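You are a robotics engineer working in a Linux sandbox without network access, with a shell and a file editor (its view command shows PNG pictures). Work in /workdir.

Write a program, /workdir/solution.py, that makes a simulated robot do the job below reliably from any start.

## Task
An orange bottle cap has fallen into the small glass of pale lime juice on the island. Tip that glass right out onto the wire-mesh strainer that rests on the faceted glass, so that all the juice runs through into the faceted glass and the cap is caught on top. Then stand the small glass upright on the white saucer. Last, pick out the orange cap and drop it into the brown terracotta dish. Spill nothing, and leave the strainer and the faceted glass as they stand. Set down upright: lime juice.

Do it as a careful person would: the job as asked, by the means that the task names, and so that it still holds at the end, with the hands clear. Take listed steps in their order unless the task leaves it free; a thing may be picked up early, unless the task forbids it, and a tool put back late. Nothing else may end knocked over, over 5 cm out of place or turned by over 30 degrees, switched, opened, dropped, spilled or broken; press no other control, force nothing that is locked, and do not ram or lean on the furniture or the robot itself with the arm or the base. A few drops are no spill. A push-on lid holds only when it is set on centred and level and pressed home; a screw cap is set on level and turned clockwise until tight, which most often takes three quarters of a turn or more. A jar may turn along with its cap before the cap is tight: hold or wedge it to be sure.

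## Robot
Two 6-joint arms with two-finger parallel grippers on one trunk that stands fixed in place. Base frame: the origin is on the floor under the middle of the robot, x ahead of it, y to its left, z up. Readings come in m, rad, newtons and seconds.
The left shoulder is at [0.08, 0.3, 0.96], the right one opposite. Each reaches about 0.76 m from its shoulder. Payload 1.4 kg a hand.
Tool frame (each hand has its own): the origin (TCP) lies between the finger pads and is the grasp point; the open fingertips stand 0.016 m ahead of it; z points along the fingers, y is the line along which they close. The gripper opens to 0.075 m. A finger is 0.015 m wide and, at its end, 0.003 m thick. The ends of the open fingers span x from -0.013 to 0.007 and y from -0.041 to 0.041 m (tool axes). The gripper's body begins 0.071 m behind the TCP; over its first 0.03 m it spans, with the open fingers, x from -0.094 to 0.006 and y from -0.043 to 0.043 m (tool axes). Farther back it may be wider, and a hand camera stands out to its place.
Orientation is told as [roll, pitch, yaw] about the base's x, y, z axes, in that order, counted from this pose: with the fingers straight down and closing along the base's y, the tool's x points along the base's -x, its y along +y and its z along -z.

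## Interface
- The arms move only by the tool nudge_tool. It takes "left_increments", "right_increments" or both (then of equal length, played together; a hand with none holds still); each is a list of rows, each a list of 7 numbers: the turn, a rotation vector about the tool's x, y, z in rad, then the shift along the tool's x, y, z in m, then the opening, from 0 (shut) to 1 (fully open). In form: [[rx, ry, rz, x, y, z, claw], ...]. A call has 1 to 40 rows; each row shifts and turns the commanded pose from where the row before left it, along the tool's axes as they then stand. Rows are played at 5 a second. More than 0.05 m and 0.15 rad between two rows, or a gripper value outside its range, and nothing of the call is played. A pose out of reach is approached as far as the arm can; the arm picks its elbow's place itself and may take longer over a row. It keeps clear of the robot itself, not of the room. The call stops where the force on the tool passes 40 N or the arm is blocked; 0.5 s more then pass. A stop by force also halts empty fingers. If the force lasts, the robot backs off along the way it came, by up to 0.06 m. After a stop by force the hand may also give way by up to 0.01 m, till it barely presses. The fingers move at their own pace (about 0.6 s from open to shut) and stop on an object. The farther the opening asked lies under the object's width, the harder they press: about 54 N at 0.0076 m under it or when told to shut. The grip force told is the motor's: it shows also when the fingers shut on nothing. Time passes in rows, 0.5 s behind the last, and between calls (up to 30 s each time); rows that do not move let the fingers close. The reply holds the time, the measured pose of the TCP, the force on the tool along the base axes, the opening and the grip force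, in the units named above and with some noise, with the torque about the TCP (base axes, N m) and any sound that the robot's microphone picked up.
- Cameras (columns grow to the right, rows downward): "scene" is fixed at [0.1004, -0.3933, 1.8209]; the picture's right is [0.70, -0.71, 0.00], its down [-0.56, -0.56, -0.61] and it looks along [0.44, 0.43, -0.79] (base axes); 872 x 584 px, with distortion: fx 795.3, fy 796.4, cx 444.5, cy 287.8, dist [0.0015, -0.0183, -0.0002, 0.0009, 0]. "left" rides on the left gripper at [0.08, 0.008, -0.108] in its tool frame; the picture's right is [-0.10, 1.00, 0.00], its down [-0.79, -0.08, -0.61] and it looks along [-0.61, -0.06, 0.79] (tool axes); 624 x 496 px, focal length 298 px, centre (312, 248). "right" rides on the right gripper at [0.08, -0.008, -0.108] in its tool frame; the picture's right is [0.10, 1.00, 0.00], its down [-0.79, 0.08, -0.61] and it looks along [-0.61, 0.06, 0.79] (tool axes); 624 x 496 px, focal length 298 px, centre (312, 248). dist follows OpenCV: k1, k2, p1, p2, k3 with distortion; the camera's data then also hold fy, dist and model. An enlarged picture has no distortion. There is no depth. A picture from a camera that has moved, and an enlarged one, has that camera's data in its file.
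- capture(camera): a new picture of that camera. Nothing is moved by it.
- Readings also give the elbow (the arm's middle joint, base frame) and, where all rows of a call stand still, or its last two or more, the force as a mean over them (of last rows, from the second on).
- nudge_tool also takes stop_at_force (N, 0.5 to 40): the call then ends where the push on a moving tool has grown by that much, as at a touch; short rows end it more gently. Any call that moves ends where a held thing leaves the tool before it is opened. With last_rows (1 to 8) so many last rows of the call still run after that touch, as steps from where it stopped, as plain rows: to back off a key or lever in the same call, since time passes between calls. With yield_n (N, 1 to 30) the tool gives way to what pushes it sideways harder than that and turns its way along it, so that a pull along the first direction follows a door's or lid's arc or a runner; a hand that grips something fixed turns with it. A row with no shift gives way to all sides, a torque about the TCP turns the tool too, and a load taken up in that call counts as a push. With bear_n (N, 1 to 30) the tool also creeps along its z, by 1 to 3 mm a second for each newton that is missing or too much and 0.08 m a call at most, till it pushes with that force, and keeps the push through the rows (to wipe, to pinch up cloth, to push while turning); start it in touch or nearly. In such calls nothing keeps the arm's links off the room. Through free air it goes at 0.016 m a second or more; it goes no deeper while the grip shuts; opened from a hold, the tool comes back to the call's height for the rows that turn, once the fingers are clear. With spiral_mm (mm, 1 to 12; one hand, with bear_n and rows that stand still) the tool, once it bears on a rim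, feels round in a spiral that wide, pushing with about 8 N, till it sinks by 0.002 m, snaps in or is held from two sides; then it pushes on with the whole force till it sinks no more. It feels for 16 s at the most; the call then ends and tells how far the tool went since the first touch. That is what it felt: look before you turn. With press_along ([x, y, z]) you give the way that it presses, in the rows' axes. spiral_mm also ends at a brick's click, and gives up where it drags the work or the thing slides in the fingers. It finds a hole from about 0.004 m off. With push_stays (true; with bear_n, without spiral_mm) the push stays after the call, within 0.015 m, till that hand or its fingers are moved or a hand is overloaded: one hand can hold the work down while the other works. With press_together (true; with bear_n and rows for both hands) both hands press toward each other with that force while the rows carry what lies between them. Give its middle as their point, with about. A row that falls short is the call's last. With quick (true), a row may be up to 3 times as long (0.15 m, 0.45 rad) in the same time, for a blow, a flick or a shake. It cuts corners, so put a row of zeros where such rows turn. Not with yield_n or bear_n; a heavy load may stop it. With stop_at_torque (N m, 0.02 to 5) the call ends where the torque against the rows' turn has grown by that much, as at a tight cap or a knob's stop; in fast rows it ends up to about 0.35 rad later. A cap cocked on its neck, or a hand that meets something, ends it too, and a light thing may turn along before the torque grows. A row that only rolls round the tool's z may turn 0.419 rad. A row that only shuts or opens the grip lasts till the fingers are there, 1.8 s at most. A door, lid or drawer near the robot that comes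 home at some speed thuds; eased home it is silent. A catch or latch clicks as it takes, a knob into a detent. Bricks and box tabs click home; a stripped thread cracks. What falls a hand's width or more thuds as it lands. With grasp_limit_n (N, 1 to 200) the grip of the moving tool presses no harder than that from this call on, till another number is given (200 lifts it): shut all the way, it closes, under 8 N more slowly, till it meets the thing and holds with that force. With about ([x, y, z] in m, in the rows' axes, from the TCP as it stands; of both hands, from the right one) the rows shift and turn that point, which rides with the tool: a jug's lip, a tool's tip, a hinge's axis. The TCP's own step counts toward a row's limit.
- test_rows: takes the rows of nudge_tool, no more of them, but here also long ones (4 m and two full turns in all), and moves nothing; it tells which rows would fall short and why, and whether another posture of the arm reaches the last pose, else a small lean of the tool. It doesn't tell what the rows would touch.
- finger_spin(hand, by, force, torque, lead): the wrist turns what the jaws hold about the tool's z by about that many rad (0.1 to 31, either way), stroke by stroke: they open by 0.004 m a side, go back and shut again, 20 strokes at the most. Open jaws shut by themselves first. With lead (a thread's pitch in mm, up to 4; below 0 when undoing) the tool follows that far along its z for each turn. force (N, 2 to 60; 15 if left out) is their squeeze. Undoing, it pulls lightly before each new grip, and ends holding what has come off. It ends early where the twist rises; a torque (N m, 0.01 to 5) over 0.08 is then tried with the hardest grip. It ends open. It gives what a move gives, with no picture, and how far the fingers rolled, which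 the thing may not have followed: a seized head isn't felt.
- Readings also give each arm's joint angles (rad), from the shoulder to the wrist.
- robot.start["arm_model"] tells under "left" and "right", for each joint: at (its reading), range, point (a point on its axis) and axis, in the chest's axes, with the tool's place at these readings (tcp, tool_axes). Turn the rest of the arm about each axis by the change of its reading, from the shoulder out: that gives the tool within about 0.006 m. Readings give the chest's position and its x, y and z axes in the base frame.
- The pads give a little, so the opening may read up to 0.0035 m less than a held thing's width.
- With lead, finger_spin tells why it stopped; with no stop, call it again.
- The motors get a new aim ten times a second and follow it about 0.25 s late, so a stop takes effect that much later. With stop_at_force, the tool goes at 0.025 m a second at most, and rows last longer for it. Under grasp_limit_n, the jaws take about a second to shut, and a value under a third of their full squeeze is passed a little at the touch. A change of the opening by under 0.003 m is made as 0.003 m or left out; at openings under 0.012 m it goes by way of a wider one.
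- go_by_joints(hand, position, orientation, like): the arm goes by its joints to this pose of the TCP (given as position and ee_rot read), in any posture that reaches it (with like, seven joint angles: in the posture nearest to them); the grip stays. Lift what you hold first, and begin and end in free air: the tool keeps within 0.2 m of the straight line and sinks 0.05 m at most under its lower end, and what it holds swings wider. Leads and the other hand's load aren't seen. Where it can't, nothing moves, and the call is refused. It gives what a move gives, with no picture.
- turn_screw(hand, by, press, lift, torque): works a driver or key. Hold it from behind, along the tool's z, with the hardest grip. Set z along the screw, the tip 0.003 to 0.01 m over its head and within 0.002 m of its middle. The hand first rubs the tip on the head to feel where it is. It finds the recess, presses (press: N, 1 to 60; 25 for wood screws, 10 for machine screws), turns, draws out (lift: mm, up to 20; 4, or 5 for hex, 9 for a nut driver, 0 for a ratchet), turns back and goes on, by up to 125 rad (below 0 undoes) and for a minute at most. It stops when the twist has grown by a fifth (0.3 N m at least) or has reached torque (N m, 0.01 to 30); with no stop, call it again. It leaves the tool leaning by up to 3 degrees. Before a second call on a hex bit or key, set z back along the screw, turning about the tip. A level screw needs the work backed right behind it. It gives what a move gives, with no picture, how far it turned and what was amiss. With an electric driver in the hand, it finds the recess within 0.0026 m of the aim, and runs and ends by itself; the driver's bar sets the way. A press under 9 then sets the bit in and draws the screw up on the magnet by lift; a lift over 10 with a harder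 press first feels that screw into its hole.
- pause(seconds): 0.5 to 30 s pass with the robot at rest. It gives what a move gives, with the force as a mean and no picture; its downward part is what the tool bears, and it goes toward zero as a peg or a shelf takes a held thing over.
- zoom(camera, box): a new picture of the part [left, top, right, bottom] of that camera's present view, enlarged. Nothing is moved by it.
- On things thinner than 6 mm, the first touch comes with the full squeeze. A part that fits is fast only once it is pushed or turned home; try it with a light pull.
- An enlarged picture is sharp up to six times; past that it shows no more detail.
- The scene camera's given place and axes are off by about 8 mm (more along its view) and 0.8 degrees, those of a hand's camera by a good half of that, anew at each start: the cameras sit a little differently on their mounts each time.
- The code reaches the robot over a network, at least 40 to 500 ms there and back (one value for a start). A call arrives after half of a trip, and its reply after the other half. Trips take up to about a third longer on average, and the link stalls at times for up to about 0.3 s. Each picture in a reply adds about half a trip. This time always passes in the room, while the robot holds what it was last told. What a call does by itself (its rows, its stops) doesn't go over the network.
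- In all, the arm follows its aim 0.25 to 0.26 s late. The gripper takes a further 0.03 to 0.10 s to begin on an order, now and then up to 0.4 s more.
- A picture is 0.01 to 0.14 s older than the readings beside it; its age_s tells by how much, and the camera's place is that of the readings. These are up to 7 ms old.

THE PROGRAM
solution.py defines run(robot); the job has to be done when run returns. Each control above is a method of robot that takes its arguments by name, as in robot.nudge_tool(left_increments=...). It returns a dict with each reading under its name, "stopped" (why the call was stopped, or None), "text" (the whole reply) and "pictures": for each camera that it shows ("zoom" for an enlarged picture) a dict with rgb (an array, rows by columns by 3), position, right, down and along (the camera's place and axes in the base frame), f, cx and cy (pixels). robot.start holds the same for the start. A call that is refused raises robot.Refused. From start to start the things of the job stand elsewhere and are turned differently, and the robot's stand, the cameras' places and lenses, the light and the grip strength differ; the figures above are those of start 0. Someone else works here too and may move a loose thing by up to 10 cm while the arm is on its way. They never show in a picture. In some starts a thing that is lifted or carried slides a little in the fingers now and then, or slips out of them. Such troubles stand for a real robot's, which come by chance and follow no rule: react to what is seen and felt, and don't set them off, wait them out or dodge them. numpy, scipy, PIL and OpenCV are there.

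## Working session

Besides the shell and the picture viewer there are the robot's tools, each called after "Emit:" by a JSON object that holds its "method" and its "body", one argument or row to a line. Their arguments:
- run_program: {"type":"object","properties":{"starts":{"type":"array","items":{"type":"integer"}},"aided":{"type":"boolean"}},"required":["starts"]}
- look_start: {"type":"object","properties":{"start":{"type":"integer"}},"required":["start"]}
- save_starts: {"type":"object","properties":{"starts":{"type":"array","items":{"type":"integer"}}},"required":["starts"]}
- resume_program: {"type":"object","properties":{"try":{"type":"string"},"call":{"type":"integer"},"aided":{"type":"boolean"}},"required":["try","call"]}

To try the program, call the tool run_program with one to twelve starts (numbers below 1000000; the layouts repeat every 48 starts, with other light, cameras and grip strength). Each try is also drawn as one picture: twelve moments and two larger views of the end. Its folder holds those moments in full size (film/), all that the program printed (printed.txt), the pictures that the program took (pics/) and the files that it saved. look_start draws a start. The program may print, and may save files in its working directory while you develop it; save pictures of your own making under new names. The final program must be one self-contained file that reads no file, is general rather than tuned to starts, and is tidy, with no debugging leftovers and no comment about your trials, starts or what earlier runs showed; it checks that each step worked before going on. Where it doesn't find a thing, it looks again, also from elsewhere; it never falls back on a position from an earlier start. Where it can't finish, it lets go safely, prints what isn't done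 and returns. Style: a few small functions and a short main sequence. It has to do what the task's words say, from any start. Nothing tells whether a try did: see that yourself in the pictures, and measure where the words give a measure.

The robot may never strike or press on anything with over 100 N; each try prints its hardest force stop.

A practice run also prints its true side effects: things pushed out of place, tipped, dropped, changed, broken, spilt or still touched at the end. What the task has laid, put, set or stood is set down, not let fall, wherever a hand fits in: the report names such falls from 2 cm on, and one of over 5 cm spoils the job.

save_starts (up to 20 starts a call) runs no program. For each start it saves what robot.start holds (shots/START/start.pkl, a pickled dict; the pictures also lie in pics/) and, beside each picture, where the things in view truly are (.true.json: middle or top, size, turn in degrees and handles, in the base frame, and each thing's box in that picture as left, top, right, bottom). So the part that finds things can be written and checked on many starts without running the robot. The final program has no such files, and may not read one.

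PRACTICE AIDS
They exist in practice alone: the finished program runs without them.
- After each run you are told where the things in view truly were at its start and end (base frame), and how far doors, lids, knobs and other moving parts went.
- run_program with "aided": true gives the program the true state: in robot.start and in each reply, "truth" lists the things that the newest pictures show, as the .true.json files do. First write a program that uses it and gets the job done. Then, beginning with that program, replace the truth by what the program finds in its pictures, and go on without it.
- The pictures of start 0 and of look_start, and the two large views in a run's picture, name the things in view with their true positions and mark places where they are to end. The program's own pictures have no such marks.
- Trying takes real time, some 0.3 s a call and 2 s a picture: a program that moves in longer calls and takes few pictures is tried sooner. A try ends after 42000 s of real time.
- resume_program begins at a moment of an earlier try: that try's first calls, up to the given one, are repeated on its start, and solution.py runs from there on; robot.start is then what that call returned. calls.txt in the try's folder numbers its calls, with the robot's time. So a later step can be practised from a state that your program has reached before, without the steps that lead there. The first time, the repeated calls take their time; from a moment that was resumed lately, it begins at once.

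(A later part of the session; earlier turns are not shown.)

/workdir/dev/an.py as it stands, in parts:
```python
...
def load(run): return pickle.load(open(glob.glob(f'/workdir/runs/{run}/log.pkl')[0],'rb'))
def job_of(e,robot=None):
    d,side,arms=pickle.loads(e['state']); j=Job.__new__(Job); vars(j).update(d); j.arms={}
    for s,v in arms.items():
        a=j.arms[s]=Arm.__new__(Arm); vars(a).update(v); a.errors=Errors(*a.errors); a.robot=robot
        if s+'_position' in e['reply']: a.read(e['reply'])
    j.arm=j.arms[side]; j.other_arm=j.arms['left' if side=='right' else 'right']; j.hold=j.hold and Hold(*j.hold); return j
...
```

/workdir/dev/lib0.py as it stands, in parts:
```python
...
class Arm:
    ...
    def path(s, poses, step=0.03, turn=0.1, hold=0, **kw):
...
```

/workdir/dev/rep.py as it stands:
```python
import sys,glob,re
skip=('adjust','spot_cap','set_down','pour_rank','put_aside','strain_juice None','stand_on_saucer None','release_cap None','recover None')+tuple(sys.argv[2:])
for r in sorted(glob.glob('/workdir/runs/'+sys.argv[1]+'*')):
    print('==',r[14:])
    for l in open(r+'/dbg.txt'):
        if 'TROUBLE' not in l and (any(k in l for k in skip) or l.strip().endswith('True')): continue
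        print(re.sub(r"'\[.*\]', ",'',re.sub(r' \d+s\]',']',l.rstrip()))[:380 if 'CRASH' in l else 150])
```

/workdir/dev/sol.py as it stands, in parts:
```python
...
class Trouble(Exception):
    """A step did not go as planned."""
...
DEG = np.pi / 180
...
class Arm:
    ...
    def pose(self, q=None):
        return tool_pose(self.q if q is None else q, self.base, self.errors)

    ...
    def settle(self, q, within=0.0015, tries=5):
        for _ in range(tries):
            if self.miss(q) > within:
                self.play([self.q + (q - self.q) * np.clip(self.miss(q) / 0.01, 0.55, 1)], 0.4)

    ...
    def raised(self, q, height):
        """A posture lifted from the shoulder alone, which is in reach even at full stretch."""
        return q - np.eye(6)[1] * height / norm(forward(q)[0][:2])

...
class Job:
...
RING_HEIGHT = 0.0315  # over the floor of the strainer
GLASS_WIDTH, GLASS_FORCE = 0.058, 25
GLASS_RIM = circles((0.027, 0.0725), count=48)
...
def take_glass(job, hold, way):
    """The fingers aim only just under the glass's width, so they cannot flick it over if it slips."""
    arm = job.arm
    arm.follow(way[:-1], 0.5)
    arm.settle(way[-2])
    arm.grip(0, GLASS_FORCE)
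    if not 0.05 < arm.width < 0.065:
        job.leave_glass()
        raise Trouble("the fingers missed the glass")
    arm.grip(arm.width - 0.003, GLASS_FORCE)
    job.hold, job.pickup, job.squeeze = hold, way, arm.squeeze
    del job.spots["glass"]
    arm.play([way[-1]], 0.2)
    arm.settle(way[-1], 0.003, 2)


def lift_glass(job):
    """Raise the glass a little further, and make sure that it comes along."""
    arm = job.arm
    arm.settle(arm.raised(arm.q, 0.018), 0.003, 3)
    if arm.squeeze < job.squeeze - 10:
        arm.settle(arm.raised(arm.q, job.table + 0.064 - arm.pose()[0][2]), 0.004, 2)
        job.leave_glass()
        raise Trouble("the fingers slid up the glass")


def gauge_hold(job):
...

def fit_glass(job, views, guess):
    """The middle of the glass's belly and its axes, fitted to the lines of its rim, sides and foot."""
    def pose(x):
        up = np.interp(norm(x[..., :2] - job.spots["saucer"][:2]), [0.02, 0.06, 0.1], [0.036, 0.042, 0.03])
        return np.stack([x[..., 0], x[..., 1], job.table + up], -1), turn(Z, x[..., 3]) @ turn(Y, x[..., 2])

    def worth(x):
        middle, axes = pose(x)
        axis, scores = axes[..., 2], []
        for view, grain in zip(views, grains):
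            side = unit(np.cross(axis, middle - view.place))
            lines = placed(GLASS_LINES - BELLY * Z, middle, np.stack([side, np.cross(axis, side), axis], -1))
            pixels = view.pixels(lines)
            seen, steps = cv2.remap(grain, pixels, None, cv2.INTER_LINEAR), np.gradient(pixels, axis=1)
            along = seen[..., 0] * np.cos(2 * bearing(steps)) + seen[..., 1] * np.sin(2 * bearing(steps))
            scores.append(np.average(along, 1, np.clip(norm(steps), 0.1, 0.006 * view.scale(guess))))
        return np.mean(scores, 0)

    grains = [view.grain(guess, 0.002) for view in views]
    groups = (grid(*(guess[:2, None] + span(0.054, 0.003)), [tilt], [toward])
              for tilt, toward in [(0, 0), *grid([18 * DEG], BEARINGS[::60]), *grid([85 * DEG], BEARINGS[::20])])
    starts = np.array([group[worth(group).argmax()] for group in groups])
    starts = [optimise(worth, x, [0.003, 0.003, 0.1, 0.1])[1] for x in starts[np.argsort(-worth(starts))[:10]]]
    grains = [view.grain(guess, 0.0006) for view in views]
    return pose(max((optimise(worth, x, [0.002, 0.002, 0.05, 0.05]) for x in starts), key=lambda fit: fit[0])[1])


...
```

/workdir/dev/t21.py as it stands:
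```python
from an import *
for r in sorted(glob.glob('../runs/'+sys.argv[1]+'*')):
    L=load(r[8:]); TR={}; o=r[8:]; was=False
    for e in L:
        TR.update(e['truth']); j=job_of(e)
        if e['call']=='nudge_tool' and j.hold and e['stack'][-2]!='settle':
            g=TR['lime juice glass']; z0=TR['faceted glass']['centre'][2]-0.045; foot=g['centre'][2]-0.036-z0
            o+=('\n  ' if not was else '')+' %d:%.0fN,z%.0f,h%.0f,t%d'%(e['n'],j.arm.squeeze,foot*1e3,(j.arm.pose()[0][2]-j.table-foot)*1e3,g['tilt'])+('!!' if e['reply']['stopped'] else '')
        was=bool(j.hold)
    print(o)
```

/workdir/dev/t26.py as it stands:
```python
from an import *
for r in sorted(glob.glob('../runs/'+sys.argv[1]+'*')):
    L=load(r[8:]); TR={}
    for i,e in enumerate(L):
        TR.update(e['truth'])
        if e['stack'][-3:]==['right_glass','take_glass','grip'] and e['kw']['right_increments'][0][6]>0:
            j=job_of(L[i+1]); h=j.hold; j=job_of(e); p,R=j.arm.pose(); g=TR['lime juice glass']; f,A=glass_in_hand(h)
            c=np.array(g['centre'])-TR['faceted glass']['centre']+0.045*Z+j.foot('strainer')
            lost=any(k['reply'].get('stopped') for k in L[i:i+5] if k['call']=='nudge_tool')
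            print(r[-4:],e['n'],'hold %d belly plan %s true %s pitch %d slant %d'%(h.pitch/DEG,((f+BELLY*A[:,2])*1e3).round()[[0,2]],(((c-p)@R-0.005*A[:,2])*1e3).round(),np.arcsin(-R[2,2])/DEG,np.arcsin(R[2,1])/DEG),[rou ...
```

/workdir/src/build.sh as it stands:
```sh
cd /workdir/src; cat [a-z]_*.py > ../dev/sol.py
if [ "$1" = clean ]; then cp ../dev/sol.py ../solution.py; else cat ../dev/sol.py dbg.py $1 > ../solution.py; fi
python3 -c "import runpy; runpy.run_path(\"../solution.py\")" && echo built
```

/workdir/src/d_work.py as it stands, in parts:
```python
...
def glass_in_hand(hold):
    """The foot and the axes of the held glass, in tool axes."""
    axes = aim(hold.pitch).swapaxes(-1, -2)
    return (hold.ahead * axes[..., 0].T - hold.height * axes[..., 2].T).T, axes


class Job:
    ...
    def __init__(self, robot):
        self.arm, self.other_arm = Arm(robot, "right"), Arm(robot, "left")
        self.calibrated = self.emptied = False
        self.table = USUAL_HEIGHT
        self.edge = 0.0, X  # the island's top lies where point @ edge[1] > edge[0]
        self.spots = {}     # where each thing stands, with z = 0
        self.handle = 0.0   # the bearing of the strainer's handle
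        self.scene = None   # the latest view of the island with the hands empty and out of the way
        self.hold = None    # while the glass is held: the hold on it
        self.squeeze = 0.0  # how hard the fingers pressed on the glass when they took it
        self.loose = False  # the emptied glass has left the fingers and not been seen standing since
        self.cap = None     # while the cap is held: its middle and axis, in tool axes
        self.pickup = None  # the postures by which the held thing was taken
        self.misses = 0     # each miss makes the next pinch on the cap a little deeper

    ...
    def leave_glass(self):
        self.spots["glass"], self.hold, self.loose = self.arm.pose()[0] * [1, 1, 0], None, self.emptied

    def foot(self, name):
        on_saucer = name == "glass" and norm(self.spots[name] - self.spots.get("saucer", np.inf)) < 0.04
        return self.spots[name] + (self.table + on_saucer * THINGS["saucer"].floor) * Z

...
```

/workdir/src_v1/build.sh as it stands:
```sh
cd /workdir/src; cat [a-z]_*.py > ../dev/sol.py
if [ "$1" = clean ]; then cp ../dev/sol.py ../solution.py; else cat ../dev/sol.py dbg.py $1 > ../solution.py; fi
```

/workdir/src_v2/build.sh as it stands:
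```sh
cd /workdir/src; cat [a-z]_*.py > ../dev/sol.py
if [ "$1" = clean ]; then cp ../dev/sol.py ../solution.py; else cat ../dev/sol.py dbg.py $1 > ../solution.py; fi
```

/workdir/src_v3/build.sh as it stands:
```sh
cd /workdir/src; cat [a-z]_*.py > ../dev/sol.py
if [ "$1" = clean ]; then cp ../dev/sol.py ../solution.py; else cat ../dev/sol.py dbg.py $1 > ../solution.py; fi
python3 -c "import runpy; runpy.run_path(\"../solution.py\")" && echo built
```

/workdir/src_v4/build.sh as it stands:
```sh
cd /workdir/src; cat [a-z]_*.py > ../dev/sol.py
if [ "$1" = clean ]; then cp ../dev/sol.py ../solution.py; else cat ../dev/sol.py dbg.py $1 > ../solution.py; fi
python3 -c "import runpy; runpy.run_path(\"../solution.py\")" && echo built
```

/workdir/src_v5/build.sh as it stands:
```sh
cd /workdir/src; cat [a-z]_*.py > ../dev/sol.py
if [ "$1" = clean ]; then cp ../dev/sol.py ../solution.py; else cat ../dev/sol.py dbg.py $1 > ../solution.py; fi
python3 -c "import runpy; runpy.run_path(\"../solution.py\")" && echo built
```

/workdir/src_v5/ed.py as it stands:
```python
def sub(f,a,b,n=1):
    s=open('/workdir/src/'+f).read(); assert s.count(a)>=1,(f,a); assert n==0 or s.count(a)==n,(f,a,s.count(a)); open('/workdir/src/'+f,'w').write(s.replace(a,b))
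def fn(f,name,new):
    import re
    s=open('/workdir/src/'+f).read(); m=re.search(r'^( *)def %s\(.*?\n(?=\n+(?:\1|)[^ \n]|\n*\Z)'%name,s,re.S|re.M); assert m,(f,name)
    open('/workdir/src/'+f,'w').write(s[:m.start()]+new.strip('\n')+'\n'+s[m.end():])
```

```bash
cd /workdir/dev; python3 rep.py 049 gauge calibrate still_there "take_glass (31" "true tilt 0 " REPLY | sed 's/guess err.*//; s/  */ /g; s/fit_glass //; s/plan_righting at .*\]/PUT/; s/\.[0-9] / /g' | cut -c1-90; python3 t26.py 049 | grep LOST
```

```text
== 049_start1005
[46] take_glass (10, 0.058)
[115] DROP 0.06
[132] tilt 78 toward -32 true tilt 78 err [-1 -0 0.4] 
[141] take_glass (-39, 0.0577)
[141] PUT tilt 78 toward 0
[159] tilt 77 toward 0 true tilt 78 err [-0 -1 1.1] 
[167] take_glass (9, 0.0574)
[167] PUT tilt 0 toward 6
[222] STANDS
[243] DROP 0.075
[259] tilt 76 toward 164 true tilt 78 err [0 0 1.2] 
[267] take_glass (117, 0.058)
[267] PUT tilt 0 toward 65
[321] STANDS
[338] DROP 0.05
[356] tilt 87 toward -7 true tilt 88 err [-0 -0 0.3] 
[364] take_glass (-57, 0.0582)
[364] PUT tilt 78 toward 10
[386] tilt 77 toward 11 true tilt 78 err [-0 -0 1.1] 
[395] take_glass (9, 0.0578)
[395] PUT tilt 0 toward 50
[449] STANDS
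[468] DROP 0.085
[485] tilt 76 toward 163 true tilt 78 err [ 0 -0 1.2] 
[492] take_glass (117, 0.0569)
[492] PUT tilt 0 toward -95
[545] STANDS
== 049_start12
[53] take_glass (10, 0.0582)
[112] DROP 0.06
[130] tilt 77 toward 16 true tilt 78 err [ 0 -3 1.1] 
[145] take_glass (-30, 0.0576)
[145] PUT tilt 24 toward 10
[197] STANDS
[221] DROP 0.075
[238] tilt 77 toward -168 true tilt 78 err [ 2 -2 1.1] 
[245] take_glass (117, 0.0579)
[245] PUT tilt 0 toward 143
[298] STANDS
[324] DROP 0.05
[344] tilt 78 toward 9 true tilt 78 err [ 0 -2 2. ] 
[357] take_glass (-36, 0.0589)
[357] PUT tilt 77 toward 9
[378] tilt 74 toward 6 true tilt 78 err [ 2 -1 1.3] 
[384] take_glass (9, 0.0589)
[384] PUT tilt 0 toward 146
[414] search glass False
[426] search glass False
[459] STANDS
[483] DROP 0.085
[499] tilt 77 toward -165 true tilt 78 err [1 0 1.1] 
[511] take_glass (117, 0.0582)
[511] PUT tilt 0 toward -138
[564] STANDS
== 049_start20
[41] take_glass (10, 0.0588)
[49] strain_juice TROUBLE stopped in row 5 (right hand): the held thing left the tool; the
[58] search glass False
[61] strain_juice TROUBLE the glass cannot be taken in a suitable hold
[70] search glass False
[73] search glass False
[76] search glass False
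[78] search glass False
[81] search glass False
[84] search glass False
[87] search glass False
[90] search glass False
[92] search glass False
[101] search glass False
[104] strain_juice TROUBLE the glass cannot be taken in a suitable hold
[113] search glass False
[117] strain_juice TROUBLE the glass cannot be taken in a suitable hold
[126] search glass False
[129] strain_juice TROUBLE the glass cannot be taken in a suitable hold
== 049_start24
[41] take_glass (5, 0.0586)
[93] DROP 0.06
[116] tilt 77 toward 12 true tilt 78 err [-1 0. 0.1] 
[126] take_glass (-45, 0.0589)
[126] PUT tilt 77 toward 10
[142] tilt 77 toward 8 true tilt 78 err [-1 0 1.1] 
[151] take_glass (-3, 0.0583)
[151] PUT tilt 0 toward -173
[211] STANDS
[231] DROP 0.075
[246] tilt 91 toward -166 true tilt 92 err [-1. 0 -0.1] 
[254] take_glass (99, 0.0583)
[254] PUT tilt 0 toward 24
[309] STANDS
[328] DROP 0.05
[345] tilt 77 toward 8 true tilt 78 err [-0 0 0. ] 
[353] take_glass (-36, 0.0577)
[353] PUT tilt 77 toward 9
[370] tilt 78 toward 10 true tilt 78 err [-1. 0 1. ] 
[378] take_glass (-3, 0.0583)
[378] PUT tilt 0 toward 44
[426] STANDS
[443] DROP 0.085
[462] tilt 78 toward -176 true tilt 78 err [-1 0 1. ] 
[471] take_glass (87, 0.058)
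[471] PUT tilt 7 toward -100
[526] STANDS
```

```bash
cd /workdir/dev; python3 t21.py 049_start20; python3 an.py 049_start20 38 52; python3 - <<'E'
from an import *
L=load('049_start20')
for e in L[38:50]:
    j=job_of(e)
    if j.hold and e['call']=='nudge_tool':
        p,R=j.arm.pose(); f,A=glass_in_hand(j.hold); print(e['n'],e['stack'],len(e['kw']['right_increments']),((p+R@f-j.foot('strainer'))*1e3).round(),round(np.arccos(R[2]@A[:,2])/DEG),j.arm.squeeze)
E
```

```text
049_start20
   40:22N,z2,h36,t2 42:17N,z0,h62,t1 49:0N,z-6,h134,t92!!
38 81s take_g/grip w59.0 G [ -57 -138   36] tilt 0 cap [ -57 -138   18] 0
39 82s take_g/grip w59.0 G [ -57 -138   36] tilt 0 cap [ -57 -138   18] 0
40 83s take_g/play w58.8 G [ -67 -139   38] tilt 2 err [ 0 -2 -3] -1 cap [ -67 -138   20] 2
41 84s settle/play w58.8 G [ -62 -137   53] tilt 1 err [-1 -1 -3] 1 cap [ -61 -137   35] 1
42 87s travel/play w57.5 G [ -63 -116   36] tilt 1 err [  0   0 -29] -1 cap [ -64 -113   18] 1
43 88s settle/play w57.5 G [ -63 -116   36] tilt 1 err [  0  -2 -29] -1 cap [ -64 -113   18] 1
44 89s settle/play w57.5 G [ -62 -116   36] tilt 0 err [  0   0 -28] -2 cap [ -64 -113   18] 0
45 90s settle/play w57.5 G [ -62 -116   36] tilt 0 err [  0   0 -28] -2 cap [ -64 -113   18] 0
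46 91s settle/play w57.5 G [ -68 -119   36] tilt 1 err [  0   0 -29] 1 cap [ -70 -116   18] 1
47 92s settle/play w57.5 G [ -68 -117   38] tilt 1 err [  0  -1 -29] 0 cap [ -69 -115   19] 1
48 93s settle/play w57.5 G [ -65 -117   49] tilt 2 err [  1  -1 -30] -2 cap [ -66 -114   31] 2
49 95s travel/play w54.6 G [   0 -110   30] tilt 92 err [  58    6 -102] 85 cap [ 58 -95  16] 90
50 97s attemp/recove w54.6 G [   0 -110   30] tilt 92 err [  58    6 -102] 85 cap [  59 -106   16] 90
51 98s recove/grip w66.6 G [   0 -110   30] tilt 92 cap [  59 -106   16] 90
52 100s recove/play w66.6 G [   0 -110   30] tilt 92 cap [  59 -106   16] 90
40 ['tip_out', 'fetch_glass', 'take_glass', 'play'] 4 [ -68. -135.    5.] 3 21.5
41 ['fetch_glass', 'take_glass', 'settle', 'play'] 2 [ -62. -136.   20.] 0 21.5
42 ['strain_juice', 'tip_out', 'travel', 'play'] 3 [ -62. -116.   29.] 2 17.0
43 ['tip_out', 'travel', 'settle', 'play'] 1 [ -62. -115.   29.] 2 16.1
44 ['tip_out', 'travel', 'settle', 'play'] 1 [ -61. -117.   28.] 2 16.0
45 ['tip_out', 'travel', 'settle', 'play'] 1 [ -61. -115.   28.] 2 16.2
46 ['tip_out', 'lift_glass', 'settle', 'play'] 2 [ -67. -119.   29.] 0 16.3
47 ['tip_out', 'lift_glass', 'settle', 'play'] 2 [ -67. -118.   31.] 1 16.2
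48 ['tip_out', 'lift_glass', 'settle', 'play'] 2 [ -63. -115.   43.] 4 15.9
49 ['poise', 'approach', 'travel', 'play'] 40 [ -54. -116.   96.] 7 0.1
```

```bash
cd /workdir/dev; cat > t28.py <<'E'
from an import *
import os
rows=[]
for r in sorted(glob.glob('../runs/0[3-9]*')):
    if not os.path.exists(r+'/log.pkl') or int(r[8:11])<33: continue
    L=load(r[8:]); TR={}; base=None
    for i,e in enumerate(L[:-1]):
        TR.update(e['truth'])
        if e['call']!='nudge_tool': continue
        j=job_of(e)
        if e['stack'][-2:]==['take_glass','grip']: base=j.arm.squeeze,j.arm.width
        if j.hold and base and 'lift_glass' in e['stack'] and ('lift_glass' not in L[i+1]['stack'] or base[0]-j.arm.squeeze>10):
            g=TR['lime juice glass']; z0=TR['faceted glass']['centre'][2]-0.045; foot=g['centre'][2]-0.036-z0
            rows.append(((j.arm.pose()[0][2]-j.table-foot-j.hold.height)*1e3,base[0]-j.arm.squeeze,(base[1]-j.arm.width)*1e3,j.hold.height*1e3,foot*1e3,r[8:],e['n'])); base=None
rows.sort(); print(len(rows))
A=np.array([x[:3] for x in rows if x[0]<6]); print('no slide: dF',np.percentile(A[:,1],[5,50,80,90,95,100]),'dw',np.percentile(A[:,2],[5,50,80,90,95,100]))
for x in rows:
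    if x[0]>=6 or x[1]>2.5: print('slide %.0f dF %.1f dw %.1f h %.0f foot %.0f %s %d'%x)
E
python3 t28.py
```

```text
140
no slide: dF [-0.8  0.   0.4  0.7  0.9  2.3] dw [0.  0.  0.  0.  0.  0.4]
slide 6 dF 0.1 dw 0.0 h 33 foot 34 048_start1010 51
slide 12 dF -0.1 dw 0.2 h 33 foot 26 034_start118 47
slide 16 dF 3.7 dw 0.7 h 45 foot 19 048_start1009 105
slide 20 dF 0.3 dw 1.1 h 45 foot 18 048_start1007 177
slide 20 dF 5.8 dw 1.2 h 45 foot 16 036_start105 105
slide 27 dF 10.1 dw 1.4 h 45 foot 27 048_start1008 217
slide 27 dF 11.0 dw 1.5 h 33 foot 1 035_start100 48
slide 29 dF 6.9 dw 1.8 h 33 foot 5 043_start1007 51
slide 29 dF 6.1 dw 1.8 h 33 foot 6 048_start1007 52
slide 29 dF 10.5 dw 1.7 h 33 foot 3 038_start1009 49
slide 30 dF 5.5 dw 1.5 h 33 foot 13 049_start20 48
slide 42 dF 20.8 dw 3.6 h 45 foot 7 048_start1007 425
```

```bash
cd /workdir/src && python3 - <<'E'
from ed import *
sub('d_work.py','self.squeeze = 0.0  # how hard the fingers pressed on the glass when they took it','self.width = 0.0    # the opening at which the fingers took the glass')
sub('f_glass.py','job.hold, job.pickup, job.squeeze = hold, way, arm.squeeze','job.hold, job.pickup, job.width = hold, way, arm.width')
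fn('f_glass.py','lift_glass','''def lift_glass(job):
    """Raise the glass a little further. It tapers toward its rim, so the opening tells if it has slid."""
    arm = job.arm
    arm.settle(arm.raised(arm.q, 0.018), 0.003, 3)
    slid = (job.width - arm.width) / GLASS_TAPER
    if slid > 0.011:
        arm.settle(arm.raised(arm.q, job.table + min(job.hold.height + slid, 0.064) - arm.pose()[0][2]), 0.004, 2)
        job.leave_glass()
        raise Trouble("the glass slid down in the fingers")
''')
sub('f_glass.py','GLASS_WIDTH, GLASS_FORCE = 0.058, 25','GLASS_WIDTH, GLASS_TAPER, GLASS_FORCE = 0.058, 0.05, 25')
E
sh build.sh; cp -r ../src ../src_v6; awk 'length>120' ../dev/sol.py; cat h_fallen.py | sed -n 1,200p | tail -62
```

```text
built
    starts = [optimise(worth, x, [0.003, 0.003, 0.1, 0.1])[1] for x in starts[np.argsort(-worth(starts))[:10]]]
    grains = [view.grain(guess, 0.0006) for view in views]
    return pose(max((optimise(worth, x, [0.002, 0.002, 0.05, 0.05]) for x in starts), key=lambda fit: fit[0])[1])


def way_down(arm, q):
    """Postures down to a given one with the glass midway between the fingers, and last a lifted one."""
    goal, closing = arm.pose(q)[0], arm.pose(q)[1][:, 1]
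    position, axes = arm.pose(np.array([arm.raised(q, 0.08), arm.raised(q, 0.04)]))
    return [*arm.solve(position - np.outer((position - goal) @ closing, closing), axes), q, arm.raised(q, 0.03)]


def plan_rescue(job, middle, glass):
    """A deep hold across the fallen glass, as like the usual one as may be, and the way to it."""
    tries = grid(span(np.pi, 3 * DEG), BELLY + np.r_[-20:30:8] / 1000, [-0.006, 0, 0.006], span(np.pi, 6 * DEG))
    pitch, height, ahead, spin = tries.T
    axes = glass @ aim(pitch, spin)
    offset = np.c_[-ahead * np.cos(spin), -ahead * np.sin(spin), height - BELLY] @ glass.T
    q = job.arm.solve(middle + offset, axes)
    cost = abs(pitch - HOLDS[0].pitch) + abs(axes[:, 2, 1]) + 200 * norm(offset + 0.005 * Z)
    reached = np.flatnonzero(job.arm.leeway(q) > 0)
    if not len(reached) or (room := job.room(q[reached], ignore=["glass"])).max() < 0:
        raise Trouble("the fallen glass is out of reach")
    best = reached[np.argmax(np.minimum(room, 0.007) - 0.001 * cost[reached])]
    return Hold(*tries[best, :3]), way_down(job.arm, q[best])


def plan_righting(job):
    """The way to leave the held glass so nearly upright that it stands or, failing that,
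    lying near the arm with its mouth turned away, where it can be taken better."""
    arm, (foot, held) = job.arm, glass_in_hand(job.hold)
    toward, spin = grid(span(np.pi, 10 * DEG), span(np.pi, 6 * DEG)).T
    for tilt in np.array([0, 8, 16, 24, 78]) * DEG:
        axes = turn(Z, toward) @ turn(Y, tilt) @ turn(Z, spin) @ held.T
        for place in free_places(job, arm.base) - 0.02 * job.edge[1]:
            q = arm.solve(place + GLASS_SIDE[0, 0] * np.sin(tilt) * Z - axes @ foot, axes)
            order = np.argsort(-np.cos(toward - bearing(place - arm.base)) + 0.1 * abs(axes[:, 2, 1]))
            q = q[order][arm.leeway(q[order]) > 0]
            if len(q):
                for posture in q[(job.room(q) > 0.006) & (job.room(q, job.hold) > -0.003)]:
                    return way_down(arm, posture)
    return job.pickup


def right_glass(job):
    """See how the glass has come to rest, and stand it up if it leans or lies."""
    for _ in range(4):
        if not job.hold:
            guess = spot_fallen(job)
            middle, axes = fit_glass(job, close_ups(job, guess, 0.1), guess)
            job.spots["glass"], job.loose = middle * [1, 1, 0], axes[2, 2] < np.cos(10 * DEG)
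            if not job.loose:
                return
            hold, way = plan_rescue(job, middle, axes)
            travel(job, way[0])
            take_glass(job, hold, way)
        way = plan_righting(job)
        travel(job, way[-1])
        set_down(job, way)
    raise Trouble("the glass will not stand up")
```

Emit:
{"method": "run_program", "body": {
  "starts": [1012,1013,1014,1015,1016,1017,1018,1019,1020,1021],
  "aided": true
}}

```text
start 1012: the program ran to its end; ended at 333 s after 186 calls; force stops 0; side effects: none; picture: runs/050_start1012/film.png
truly, at the start (base frame, m): lime juice glass middle [0.463, -0.22, 0.963], turned -91.0 degrees; faceted glass middle [0.429, 0.024, 0.972], turned -100.0 degrees; salt saucer top [0.607, -0.333, 0.933], turned 6.0 degrees; terracotta dish middle [0.437, 0.164, 0.947], turned -61.0 degrees; saucer middle [0.607, -0.333, 0.937], turned 6.0 degrees; tea strainer middle [0.474, 0.041, 1.019], turned -160.0 degrees; right island unit drawer middle [0.621, -0.604, 0.79], slid to 0.0 (shut 0.0, open 0.475); left middle island unit door middle [0.44, 0.125, 0.52], turned to 0.0 degrees (shut 0.0, open 108.0); top left island unit drawer middle [0.649, 0.556, 0.79], slid to 0.0 (shut 0.0, open 0.475); right middle island unit door middle [0.433, -0.163, 0.52], turned to 0.0 degrees (shut 0.0, open 108.0)
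truly, at the end (base frame, m): lime juice glass middle [0.605, -0.335, 0.969], turned -107.0 degrees; faceted glass middle [0.429, 0.024, 0.972], turned -100.0 degrees; salt saucer top [0.607, -0.333, 0.933], turned 6.0 degrees; bottle cap middle [0.457, 0.165, 0.945], turned -167.0 degrees; terracotta dish middle [0.437, 0.164, 0.947], turned -61.0 degrees
truly, parts that move: right island unit drawer slides from 0 (shut) to 475 (open) mm: 0 at the start, 0 to 0 on the way, 0 at the end; left middle island unit door turns from 0 (shut) to 108 (open) degrees: 0 at the start, 0 to 0 on the way, 0 at the end; top left island unit drawer slides from 0 (shut) to 475 (open) mm: 0 at the start, 0 to 0 on the way, 0 at the end; right middle island unit door turns from 0 (shut) to 108 (open) degrees: 0 at the start, 0 to 0 on the way, 0 at the end
Trouble: stopped in row 9 (right hand): the held thing left the tool; the commanded pose is now the measured one.

start 1013: the program ran to its end; ended at 447 s after 236 calls; force stops 0; side effects: none; picture: runs/050_start1013/film.png
truly, at the start (base frame, m): lime juice glass middle [0.438, -0.275, 0.95], turned -95.0 degrees; faceted glass middle [0.451, 0.036, 0.959], turned 130.0 degrees; salt saucer top [0.592, -0.351, 0.92], turned 98.0 degrees; bottle cap middle [0.438, -0.275, 0.932], turned -95.0 degrees; terracotta dish middle [0.451, 0.223, 0.933], turned 6.0 degrees; tea strainer middle [0.434, -0.01, 1.005], turned 70.0 degrees; saucer middle [0.592, -0.351, 0.924], turned 98.0 degrees
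truly, at the end (base frame, m): lime juice glass middle [0.59, -0.35, 0.956], turned -105.0 degrees; faceted glass middle [0.451, 0.036, 0.959], turned 130.0 degrees; salt saucer top [0.592, -0.351, 0.92], turned 98.0 degrees; bottle cap middle [0.449, 0.223, 0.931], turned -160.0 degrees; terracotta dish middle [0.451, 0.223, 0.933], turned 6.0 degrees
truly, parts that move: right middle island unit door turns from 0 (shut) to 108 (open) degrees: 0 at the start, 0 to 0 on the way, 0 at the end

start 1014: the program ran to its end; ended at 308 s after 155 calls; force stops 0; side effects: none; picture: runs/050_start1014/film.png
truly, at the start (base frame, m): lime juice glass middle [0.447, -0.291, 0.965], turned -88.0 degrees; faceted glass middle [0.415, -0.159, 0.974], turned -143.0 degrees; salt saucer top [0.625, -0.424, 0.936], turned -2.0 degrees; bottle cap middle [0.447, -0.291, 0.947], turned -88.0 degrees; terracotta dish middle [0.545, 0.096, 0.949], turned 128.0 degrees; tea strainer middle [0.459, -0.179, 1.021], turned 157.0 degrees; saucer middle [0.625, -0.424, 0.939], turned -2.0 degrees; top left island unit drawer middle [0.594, 0.493, 0.792], slid to 0.0 (shut 0.0, open 0.475); pint glass middle [0.729, 0.416, 1.004], turned -88.0 degrees; shot glass middle [0.675, 0.55, 0.959], turned -88.0 degrees
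truly, at the end (base frame, m): lime juice glass middle [0.627, -0.426, 0.972], turned -115.0 degrees; faceted glass middle [0.415, -0.159, 0.974], turned -143.0 degrees; salt saucer top [0.625, -0.424, 0.936], turned -2.0 degrees; bottle cap middle [0.563, 0.104, 0.952], turned 29.0 degrees; terracotta dish middle [0.545, 0.096, 0.949], turned 128.0 degrees; tea strainer middle [0.458, -0.174, 1.021], turned 155.0 degrees
truly, parts that move: top left island unit drawer slides from 0 (shut) to 475 (open) mm: 0 at the start, 0 to 0 on the way, 0 at the end; right middle island unit door turns from 0 (shut) to 108 (open) degrees: 0 at the start, 0 to 0 on the way, 0 at the end

start 1015: the program ran to its end; ended at 279 s after 155 calls; force stops 0; side effects: none; picture: runs/050_start1015/film.png
truly, at the start (base frame, m): lime juice glass middle [0.556, -0.275, 0.965], turned -88.0 degrees; faceted glass middle [0.571, -0.023, 0.974], turned -132.0 degrees; salt saucer top [0.683, -0.237, 0.936], turned 99.0 degrees; bottle cap middle [0.556, -0.275, 0.947], turned -88.0 degrees; terracotta dish middle [0.618, 0.17, 0.949], turned -73.0 degrees; saucer middle [0.683, -0.237, 0.939], turned 99.0 degrees; tea strainer middle [0.618, -0.034, 1.021], turned 168.0 degrees; right middle island unit door middle [0.523, -0.22, 0.522], turned to 0.0 degrees (shut 0.0, open 108.0)
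truly, at the end (base frame, m): lime juice glass middle [0.682, -0.238, 0.972], turned -91.0 degrees; faceted glass middle [0.571, -0.023, 0.974], turned -132.0 degrees; salt saucer top [0.683, -0.237, 0.936], turned 99.0 degrees; bottle cap middle [0.604, 0.171, 0.952], turned 42.0 degrees; terracotta dish middle [0.618, 0.171, 0.949], turned -74.0 degrees
truly, parts that move: right middle island unit door turns from 0 (shut) to 108 (open) degrees: 0 at the start, 0 to 0 on the way, 0 at the end; top left island unit drawer slides from 0 (shut) to 475 (open) mm: 0 at the start, 0 to 0 on the way, 0 at the end

start 1016: the program ran to its end; ended at 271 s after 148 calls; force stops 0; side effects: none; picture: runs/050_start1016/film.png
truly, at the start (base frame, m): lime juice glass middle [0.534, -0.251, 0.947], turned -90.0 degrees; faceted glass middle [0.608, -0.048, 0.956], turned -8.0 degrees; salt saucer top [0.706, -0.238, 0.917], turned -92.0 degrees; bottle cap middle [0.534, -0.251, 0.929], turned -90.0 degrees; terracotta dish middle [0.614, 0.23, 0.931], turned 76.0 degrees; saucer middle [0.706, -0.238, 0.921], turned -92.0 degrees; tea strainer middle [0.59, -0.003, 1.002], turned -69.0 degrees; right middle island unit door middle [0.503, -0.196, 0.503], turned to 0.0 degrees (shut 0.0, open 108.0)
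truly, at the end (base frame, m): lime juice glass middle [0.708, -0.238, 0.953], turned -89.0 degrees; faceted glass middle [0.608, -0.048, 0.956], turned -8.0 degrees; bottle cap middle [0.618, 0.229, 0.929], turned 67.0 degrees; terracotta dish middle [0.614, 0.23, 0.931], turned 76.0 degrees
truly, parts that move: right middle island unit door turns from 0 (shut) to 108 (open) degrees: 0 at the start, 0 to 0 on the way, 0 at the end; top left island unit drawer slides from 0 (shut) to 475 (open) mm: 0 at the start, 0 to 0 on the way, 0 at the end

start 1017: the program ran to its end; ended at 415 s after 208 calls; force stops 0; side effects: none; picture: runs/050_start1017/film.png
truly, at the start (base frame, m): lime juice glass middle [0.532, -0.257, 0.957], turned -90.0 degrees; faceted glass middle [0.564, -0.164, 0.966], turned -82.0 degrees; salt saucer top [0.702, -0.33, 0.927], turned 92.0 degrees; terracotta dish middle [0.633, 0.253, 0.941], turned 30.0 degrees; tea strainer middle [0.603, -0.134, 1.013], turned -143.0 degrees; saucer middle [0.702, -0.33, 0.931], turned 92.0 degrees; right middle island unit door middle [0.5, -0.201, 0.514], turned to 0.0 degrees (shut 0.0, open 108.0)
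truly, at the end (base frame, m): lime juice glass middle [0.703, -0.33, 0.963], turned -100.0 degrees; faceted glass middle [0.564, -0.164, 0.966], turned -82.0 degrees; salt saucer top [0.702, -0.33, 0.927], turned 92.0 degrees; bottle cap middle [0.632, 0.254, 0.943], turned -19.0 degrees; terracotta dish middle [0.633, 0.253, 0.941], turned 30.0 degrees
truly, parts that move: right middle island unit door turns from 0 (shut) to 108 (open) degrees: 0 at the start, 0 to 0 on the way, 0 at the end; right island unit drawer slides from 0 (shut) to 475 (open) mm: 0 at the start, 0 to 0 on the way, 0 at the end; top left island unit drawer slides from 0 (shut) to 475 (open) mm: 0 at the start, 0 to 0 on the way, 0 at the end; second left island unit drawer slides from 0 (shut) to 475 (open) mm: 0 at the start, 0 to 0 on the way, 0 at the end

start 1018: the program ran to its end; ended at 323 s after 161 calls; force stops 0; side effects: none; picture: runs/050_start1018/film.png
truly, at the start (base frame, m): lime juice glass middle [0.573, -0.271, 0.959], turned -88.0 degrees; faceted glass middle [0.529, -0.035, 0.968], turned -119.0 degrees; salt saucer top [0.745, -0.223, 0.929], turned 134.0 degrees; terracotta dish middle [0.642, 0.201, 0.942], turned 178.0 degrees; tea strainer middle [0.577, -0.035, 1.014], turned -179.0 degrees; saucer middle [0.745, -0.223, 0.933], turned 134.0 degrees; right middle island unit door middle [0.54, -0.216, 0.515], turned to 0.0 degrees (shut 0.0, open 108.0)
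truly, at the end (base frame, m): lime juice glass middle [0.736, -0.223, 0.965], turned -84.0 degrees; faceted glass middle [0.529, -0.035, 0.968], turned -119.0 degrees; salt saucer top [0.745, -0.223, 0.929], turned 134.0 degrees; bottle cap middle [0.647, 0.202, 0.941], turned -122.0 degrees; terracotta dish middle [0.642, 0.201, 0.942], turned 178.0 degrees
truly, parts that move: right middle island unit door turns from 0 (shut) to 108 (open) degrees: 0 at the start, 0 to 0 on the way, 0 at the end; top left island unit drawer slides from 0 (shut) to 475 (open) mm: 0 at the start, 0 to 0 on the way, 0 at the end

start 1019: the program ran to its end; ended at 286 s after 170 calls; force stops 0; side effects: none; picture: runs/050_start1019/film.png
truly, at the start (base frame, m): lime juice glass middle [0.463, -0.283, 0.955], turned -90.0 degrees; faceted glass middle [0.554, -0.049, 0.964], turned 162.0 degrees; salt saucer top [0.624, -0.391, 0.925], turned 66.0 degrees; terracotta dish middle [0.606, 0.182, 0.939], turned -78.0 degrees; saucer middle [0.624, -0.391, 0.929], turned 66.0 degrees; tea strainer middle [0.563, -0.096, 1.011], turned 102.0 degrees; top left island unit drawer middle [0.625, 0.498, 0.782], slid to 0.0 (shut 0.0, open 0.475); right middle island unit door middle [0.432, -0.228, 0.512], turned to 0.0 degrees (shut 0.0, open 108.0); second left island unit drawer middle [0.625, 0.498, 0.637], slid to 0.0 (shut 0.0, open 0.475)
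truly, at the end (base frame, m): lime juice glass middle [0.625, -0.392, 0.961], turned -102.0 degrees; faceted glass middle [0.554, -0.049, 0.964], turned 162.0 degrees; salt saucer top [0.624, -0.391, 0.925], turned 66.0 degrees; bottle cap middle [0.626, 0.182, 0.937], turned -160.0 degrees; terracotta dish middle [0.606, 0.182, 0.939], turned -78.0 degrees
truly, parts that move: top left island unit drawer slides from 0 (shut) to 475 (open) mm: 0 at the start, 0 to 0 on the way, 0 at the end; right middle island unit door turns from 0 (shut) to 108 (open) degrees: 0 at the start, 0 to 0 on the way, 0 at the end; second left island unit drawer slides from 0 (shut) to 475 (open) mm: 0 at the start, 0 to 0 on the way, 0 at the end

start 1020: the program ran to its end; ended at 337 s after 176 calls; force stops 0; side effects: none; picture: runs/050_start1020/film.png
truly, at the start (base frame, m): lime juice glass middle [0.437, -0.125, 0.955], turned -96.0 degrees; faceted glass middle [0.447, 0.203, 0.964], turned 16.0 degrees; salt saucer top [0.626, -0.055, 0.925], turned -115.0 degrees; bottle cap middle [0.437, -0.125, 0.936], turned -96.0 degrees; terracotta dish middle [0.6, 0.169, 0.938], turned -67.0 degrees; tea strainer middle [0.412, 0.237, 1.01], turned -44.0 degrees; right island unit drawer middle [0.563, -0.521, 0.782], slid to 0.0 (shut 0.0, open 0.475)
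truly, at the end (base frame, m): lime juice glass middle [0.625, -0.056, 0.961], turned -88.0 degrees; faceted glass middle [0.447, 0.203, 0.964], turned 16.0 degrees; salt saucer top [0.626, -0.055, 0.925], turned -115.0 degrees; bottle cap middle [0.586, 0.158, 0.94], turned -142.0 degrees; terracotta dish middle [0.6, 0.169, 0.938], turned -67.0 degrees; tea strainer middle [0.411, 0.24, 1.01], turned -47.0 degrees
truly, parts that move: right island unit drawer slides from 0 (shut) to 475 (open) mm: 0 at the start, 0 to 0 on the way, 0 at the end; right middle island unit door turns from 0 (shut) to 108 (open) degrees: 0 at the start, 0 to 0 on the way, 0 at the end

start 1021: the program ran to its end; ended at 274 s after 155 calls; force stops 0; side effects: none; picture: runs/050_start1021/film.png
truly, at the start (base frame, m): lime juice glass middle [0.565, -0.206, 0.948], turned -88.0 degrees; faceted glass middle [0.622, -0.065, 0.957], turned -6.0 degrees; salt saucer top [0.723, -0.307, 0.918], turned 93.0 degrees; bottle cap middle [0.565, -0.206, 0.93], turned -88.0 degrees; terracotta dish middle [0.688, 0.145, 0.931], turned 50.0 degrees; saucer middle [0.723, -0.307, 0.922], turned 93.0 degrees; tea strainer middle [0.602, -0.021, 1.003], turned -66.0 degrees; right middle island unit door middle [0.532, -0.151, 0.504], turned to 0.0 degrees (shut 0.0, open 108.0); top left island unit drawer middle [0.703, 0.58, 0.774], slid to 0.0 (shut 0.0, open 0.475); left middle island unit door middle [0.521, 0.137, 0.504], turned to 0.0 degrees (shut 0.0, open 108.0)
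truly, at the end (base frame, m): lime juice glass middle [0.722, -0.304, 0.954], turned -100.0 degrees; faceted glass middle [0.622, -0.065, 0.957], turned -6.0 degrees; salt saucer top [0.723, -0.307, 0.918], turned 93.0 degrees; bottle cap middle [0.675, 0.131, 0.934], turned -170.0 degrees; terracotta dish middle [0.688, 0.145, 0.931], turned 50.0 degrees
truly, parts that move: right middle island unit door turns from 0 (shut) to 108 (open) degrees: 0 at the start, 0 to 0 on the way, 0 at the end; top left island unit drawer slides from 0 (shut) to 475 (open) mm: 0 at the start, 0 to 0 on the way, 0 at the end; left middle island unit door turns from 0 (shut) to 108 (open) degrees: 0 at the start, 0 to 0 on the way, 0 at the end
```

```bash
cd /workdir/src && sh build.sh clean; cd /workdir; wc -l solution.py; awk 'length>120' solution.py | wc -l; python -m pyflakes solution.py 2>&1 | head; grep -n -i -E "truth|dbg|debug|start [0-9]|trial|open\(|imwrite|\.save|pickle" solution.py | head -20
```

```text
built
1326 solution.py
0
python3.13: No module named pyflakes
```

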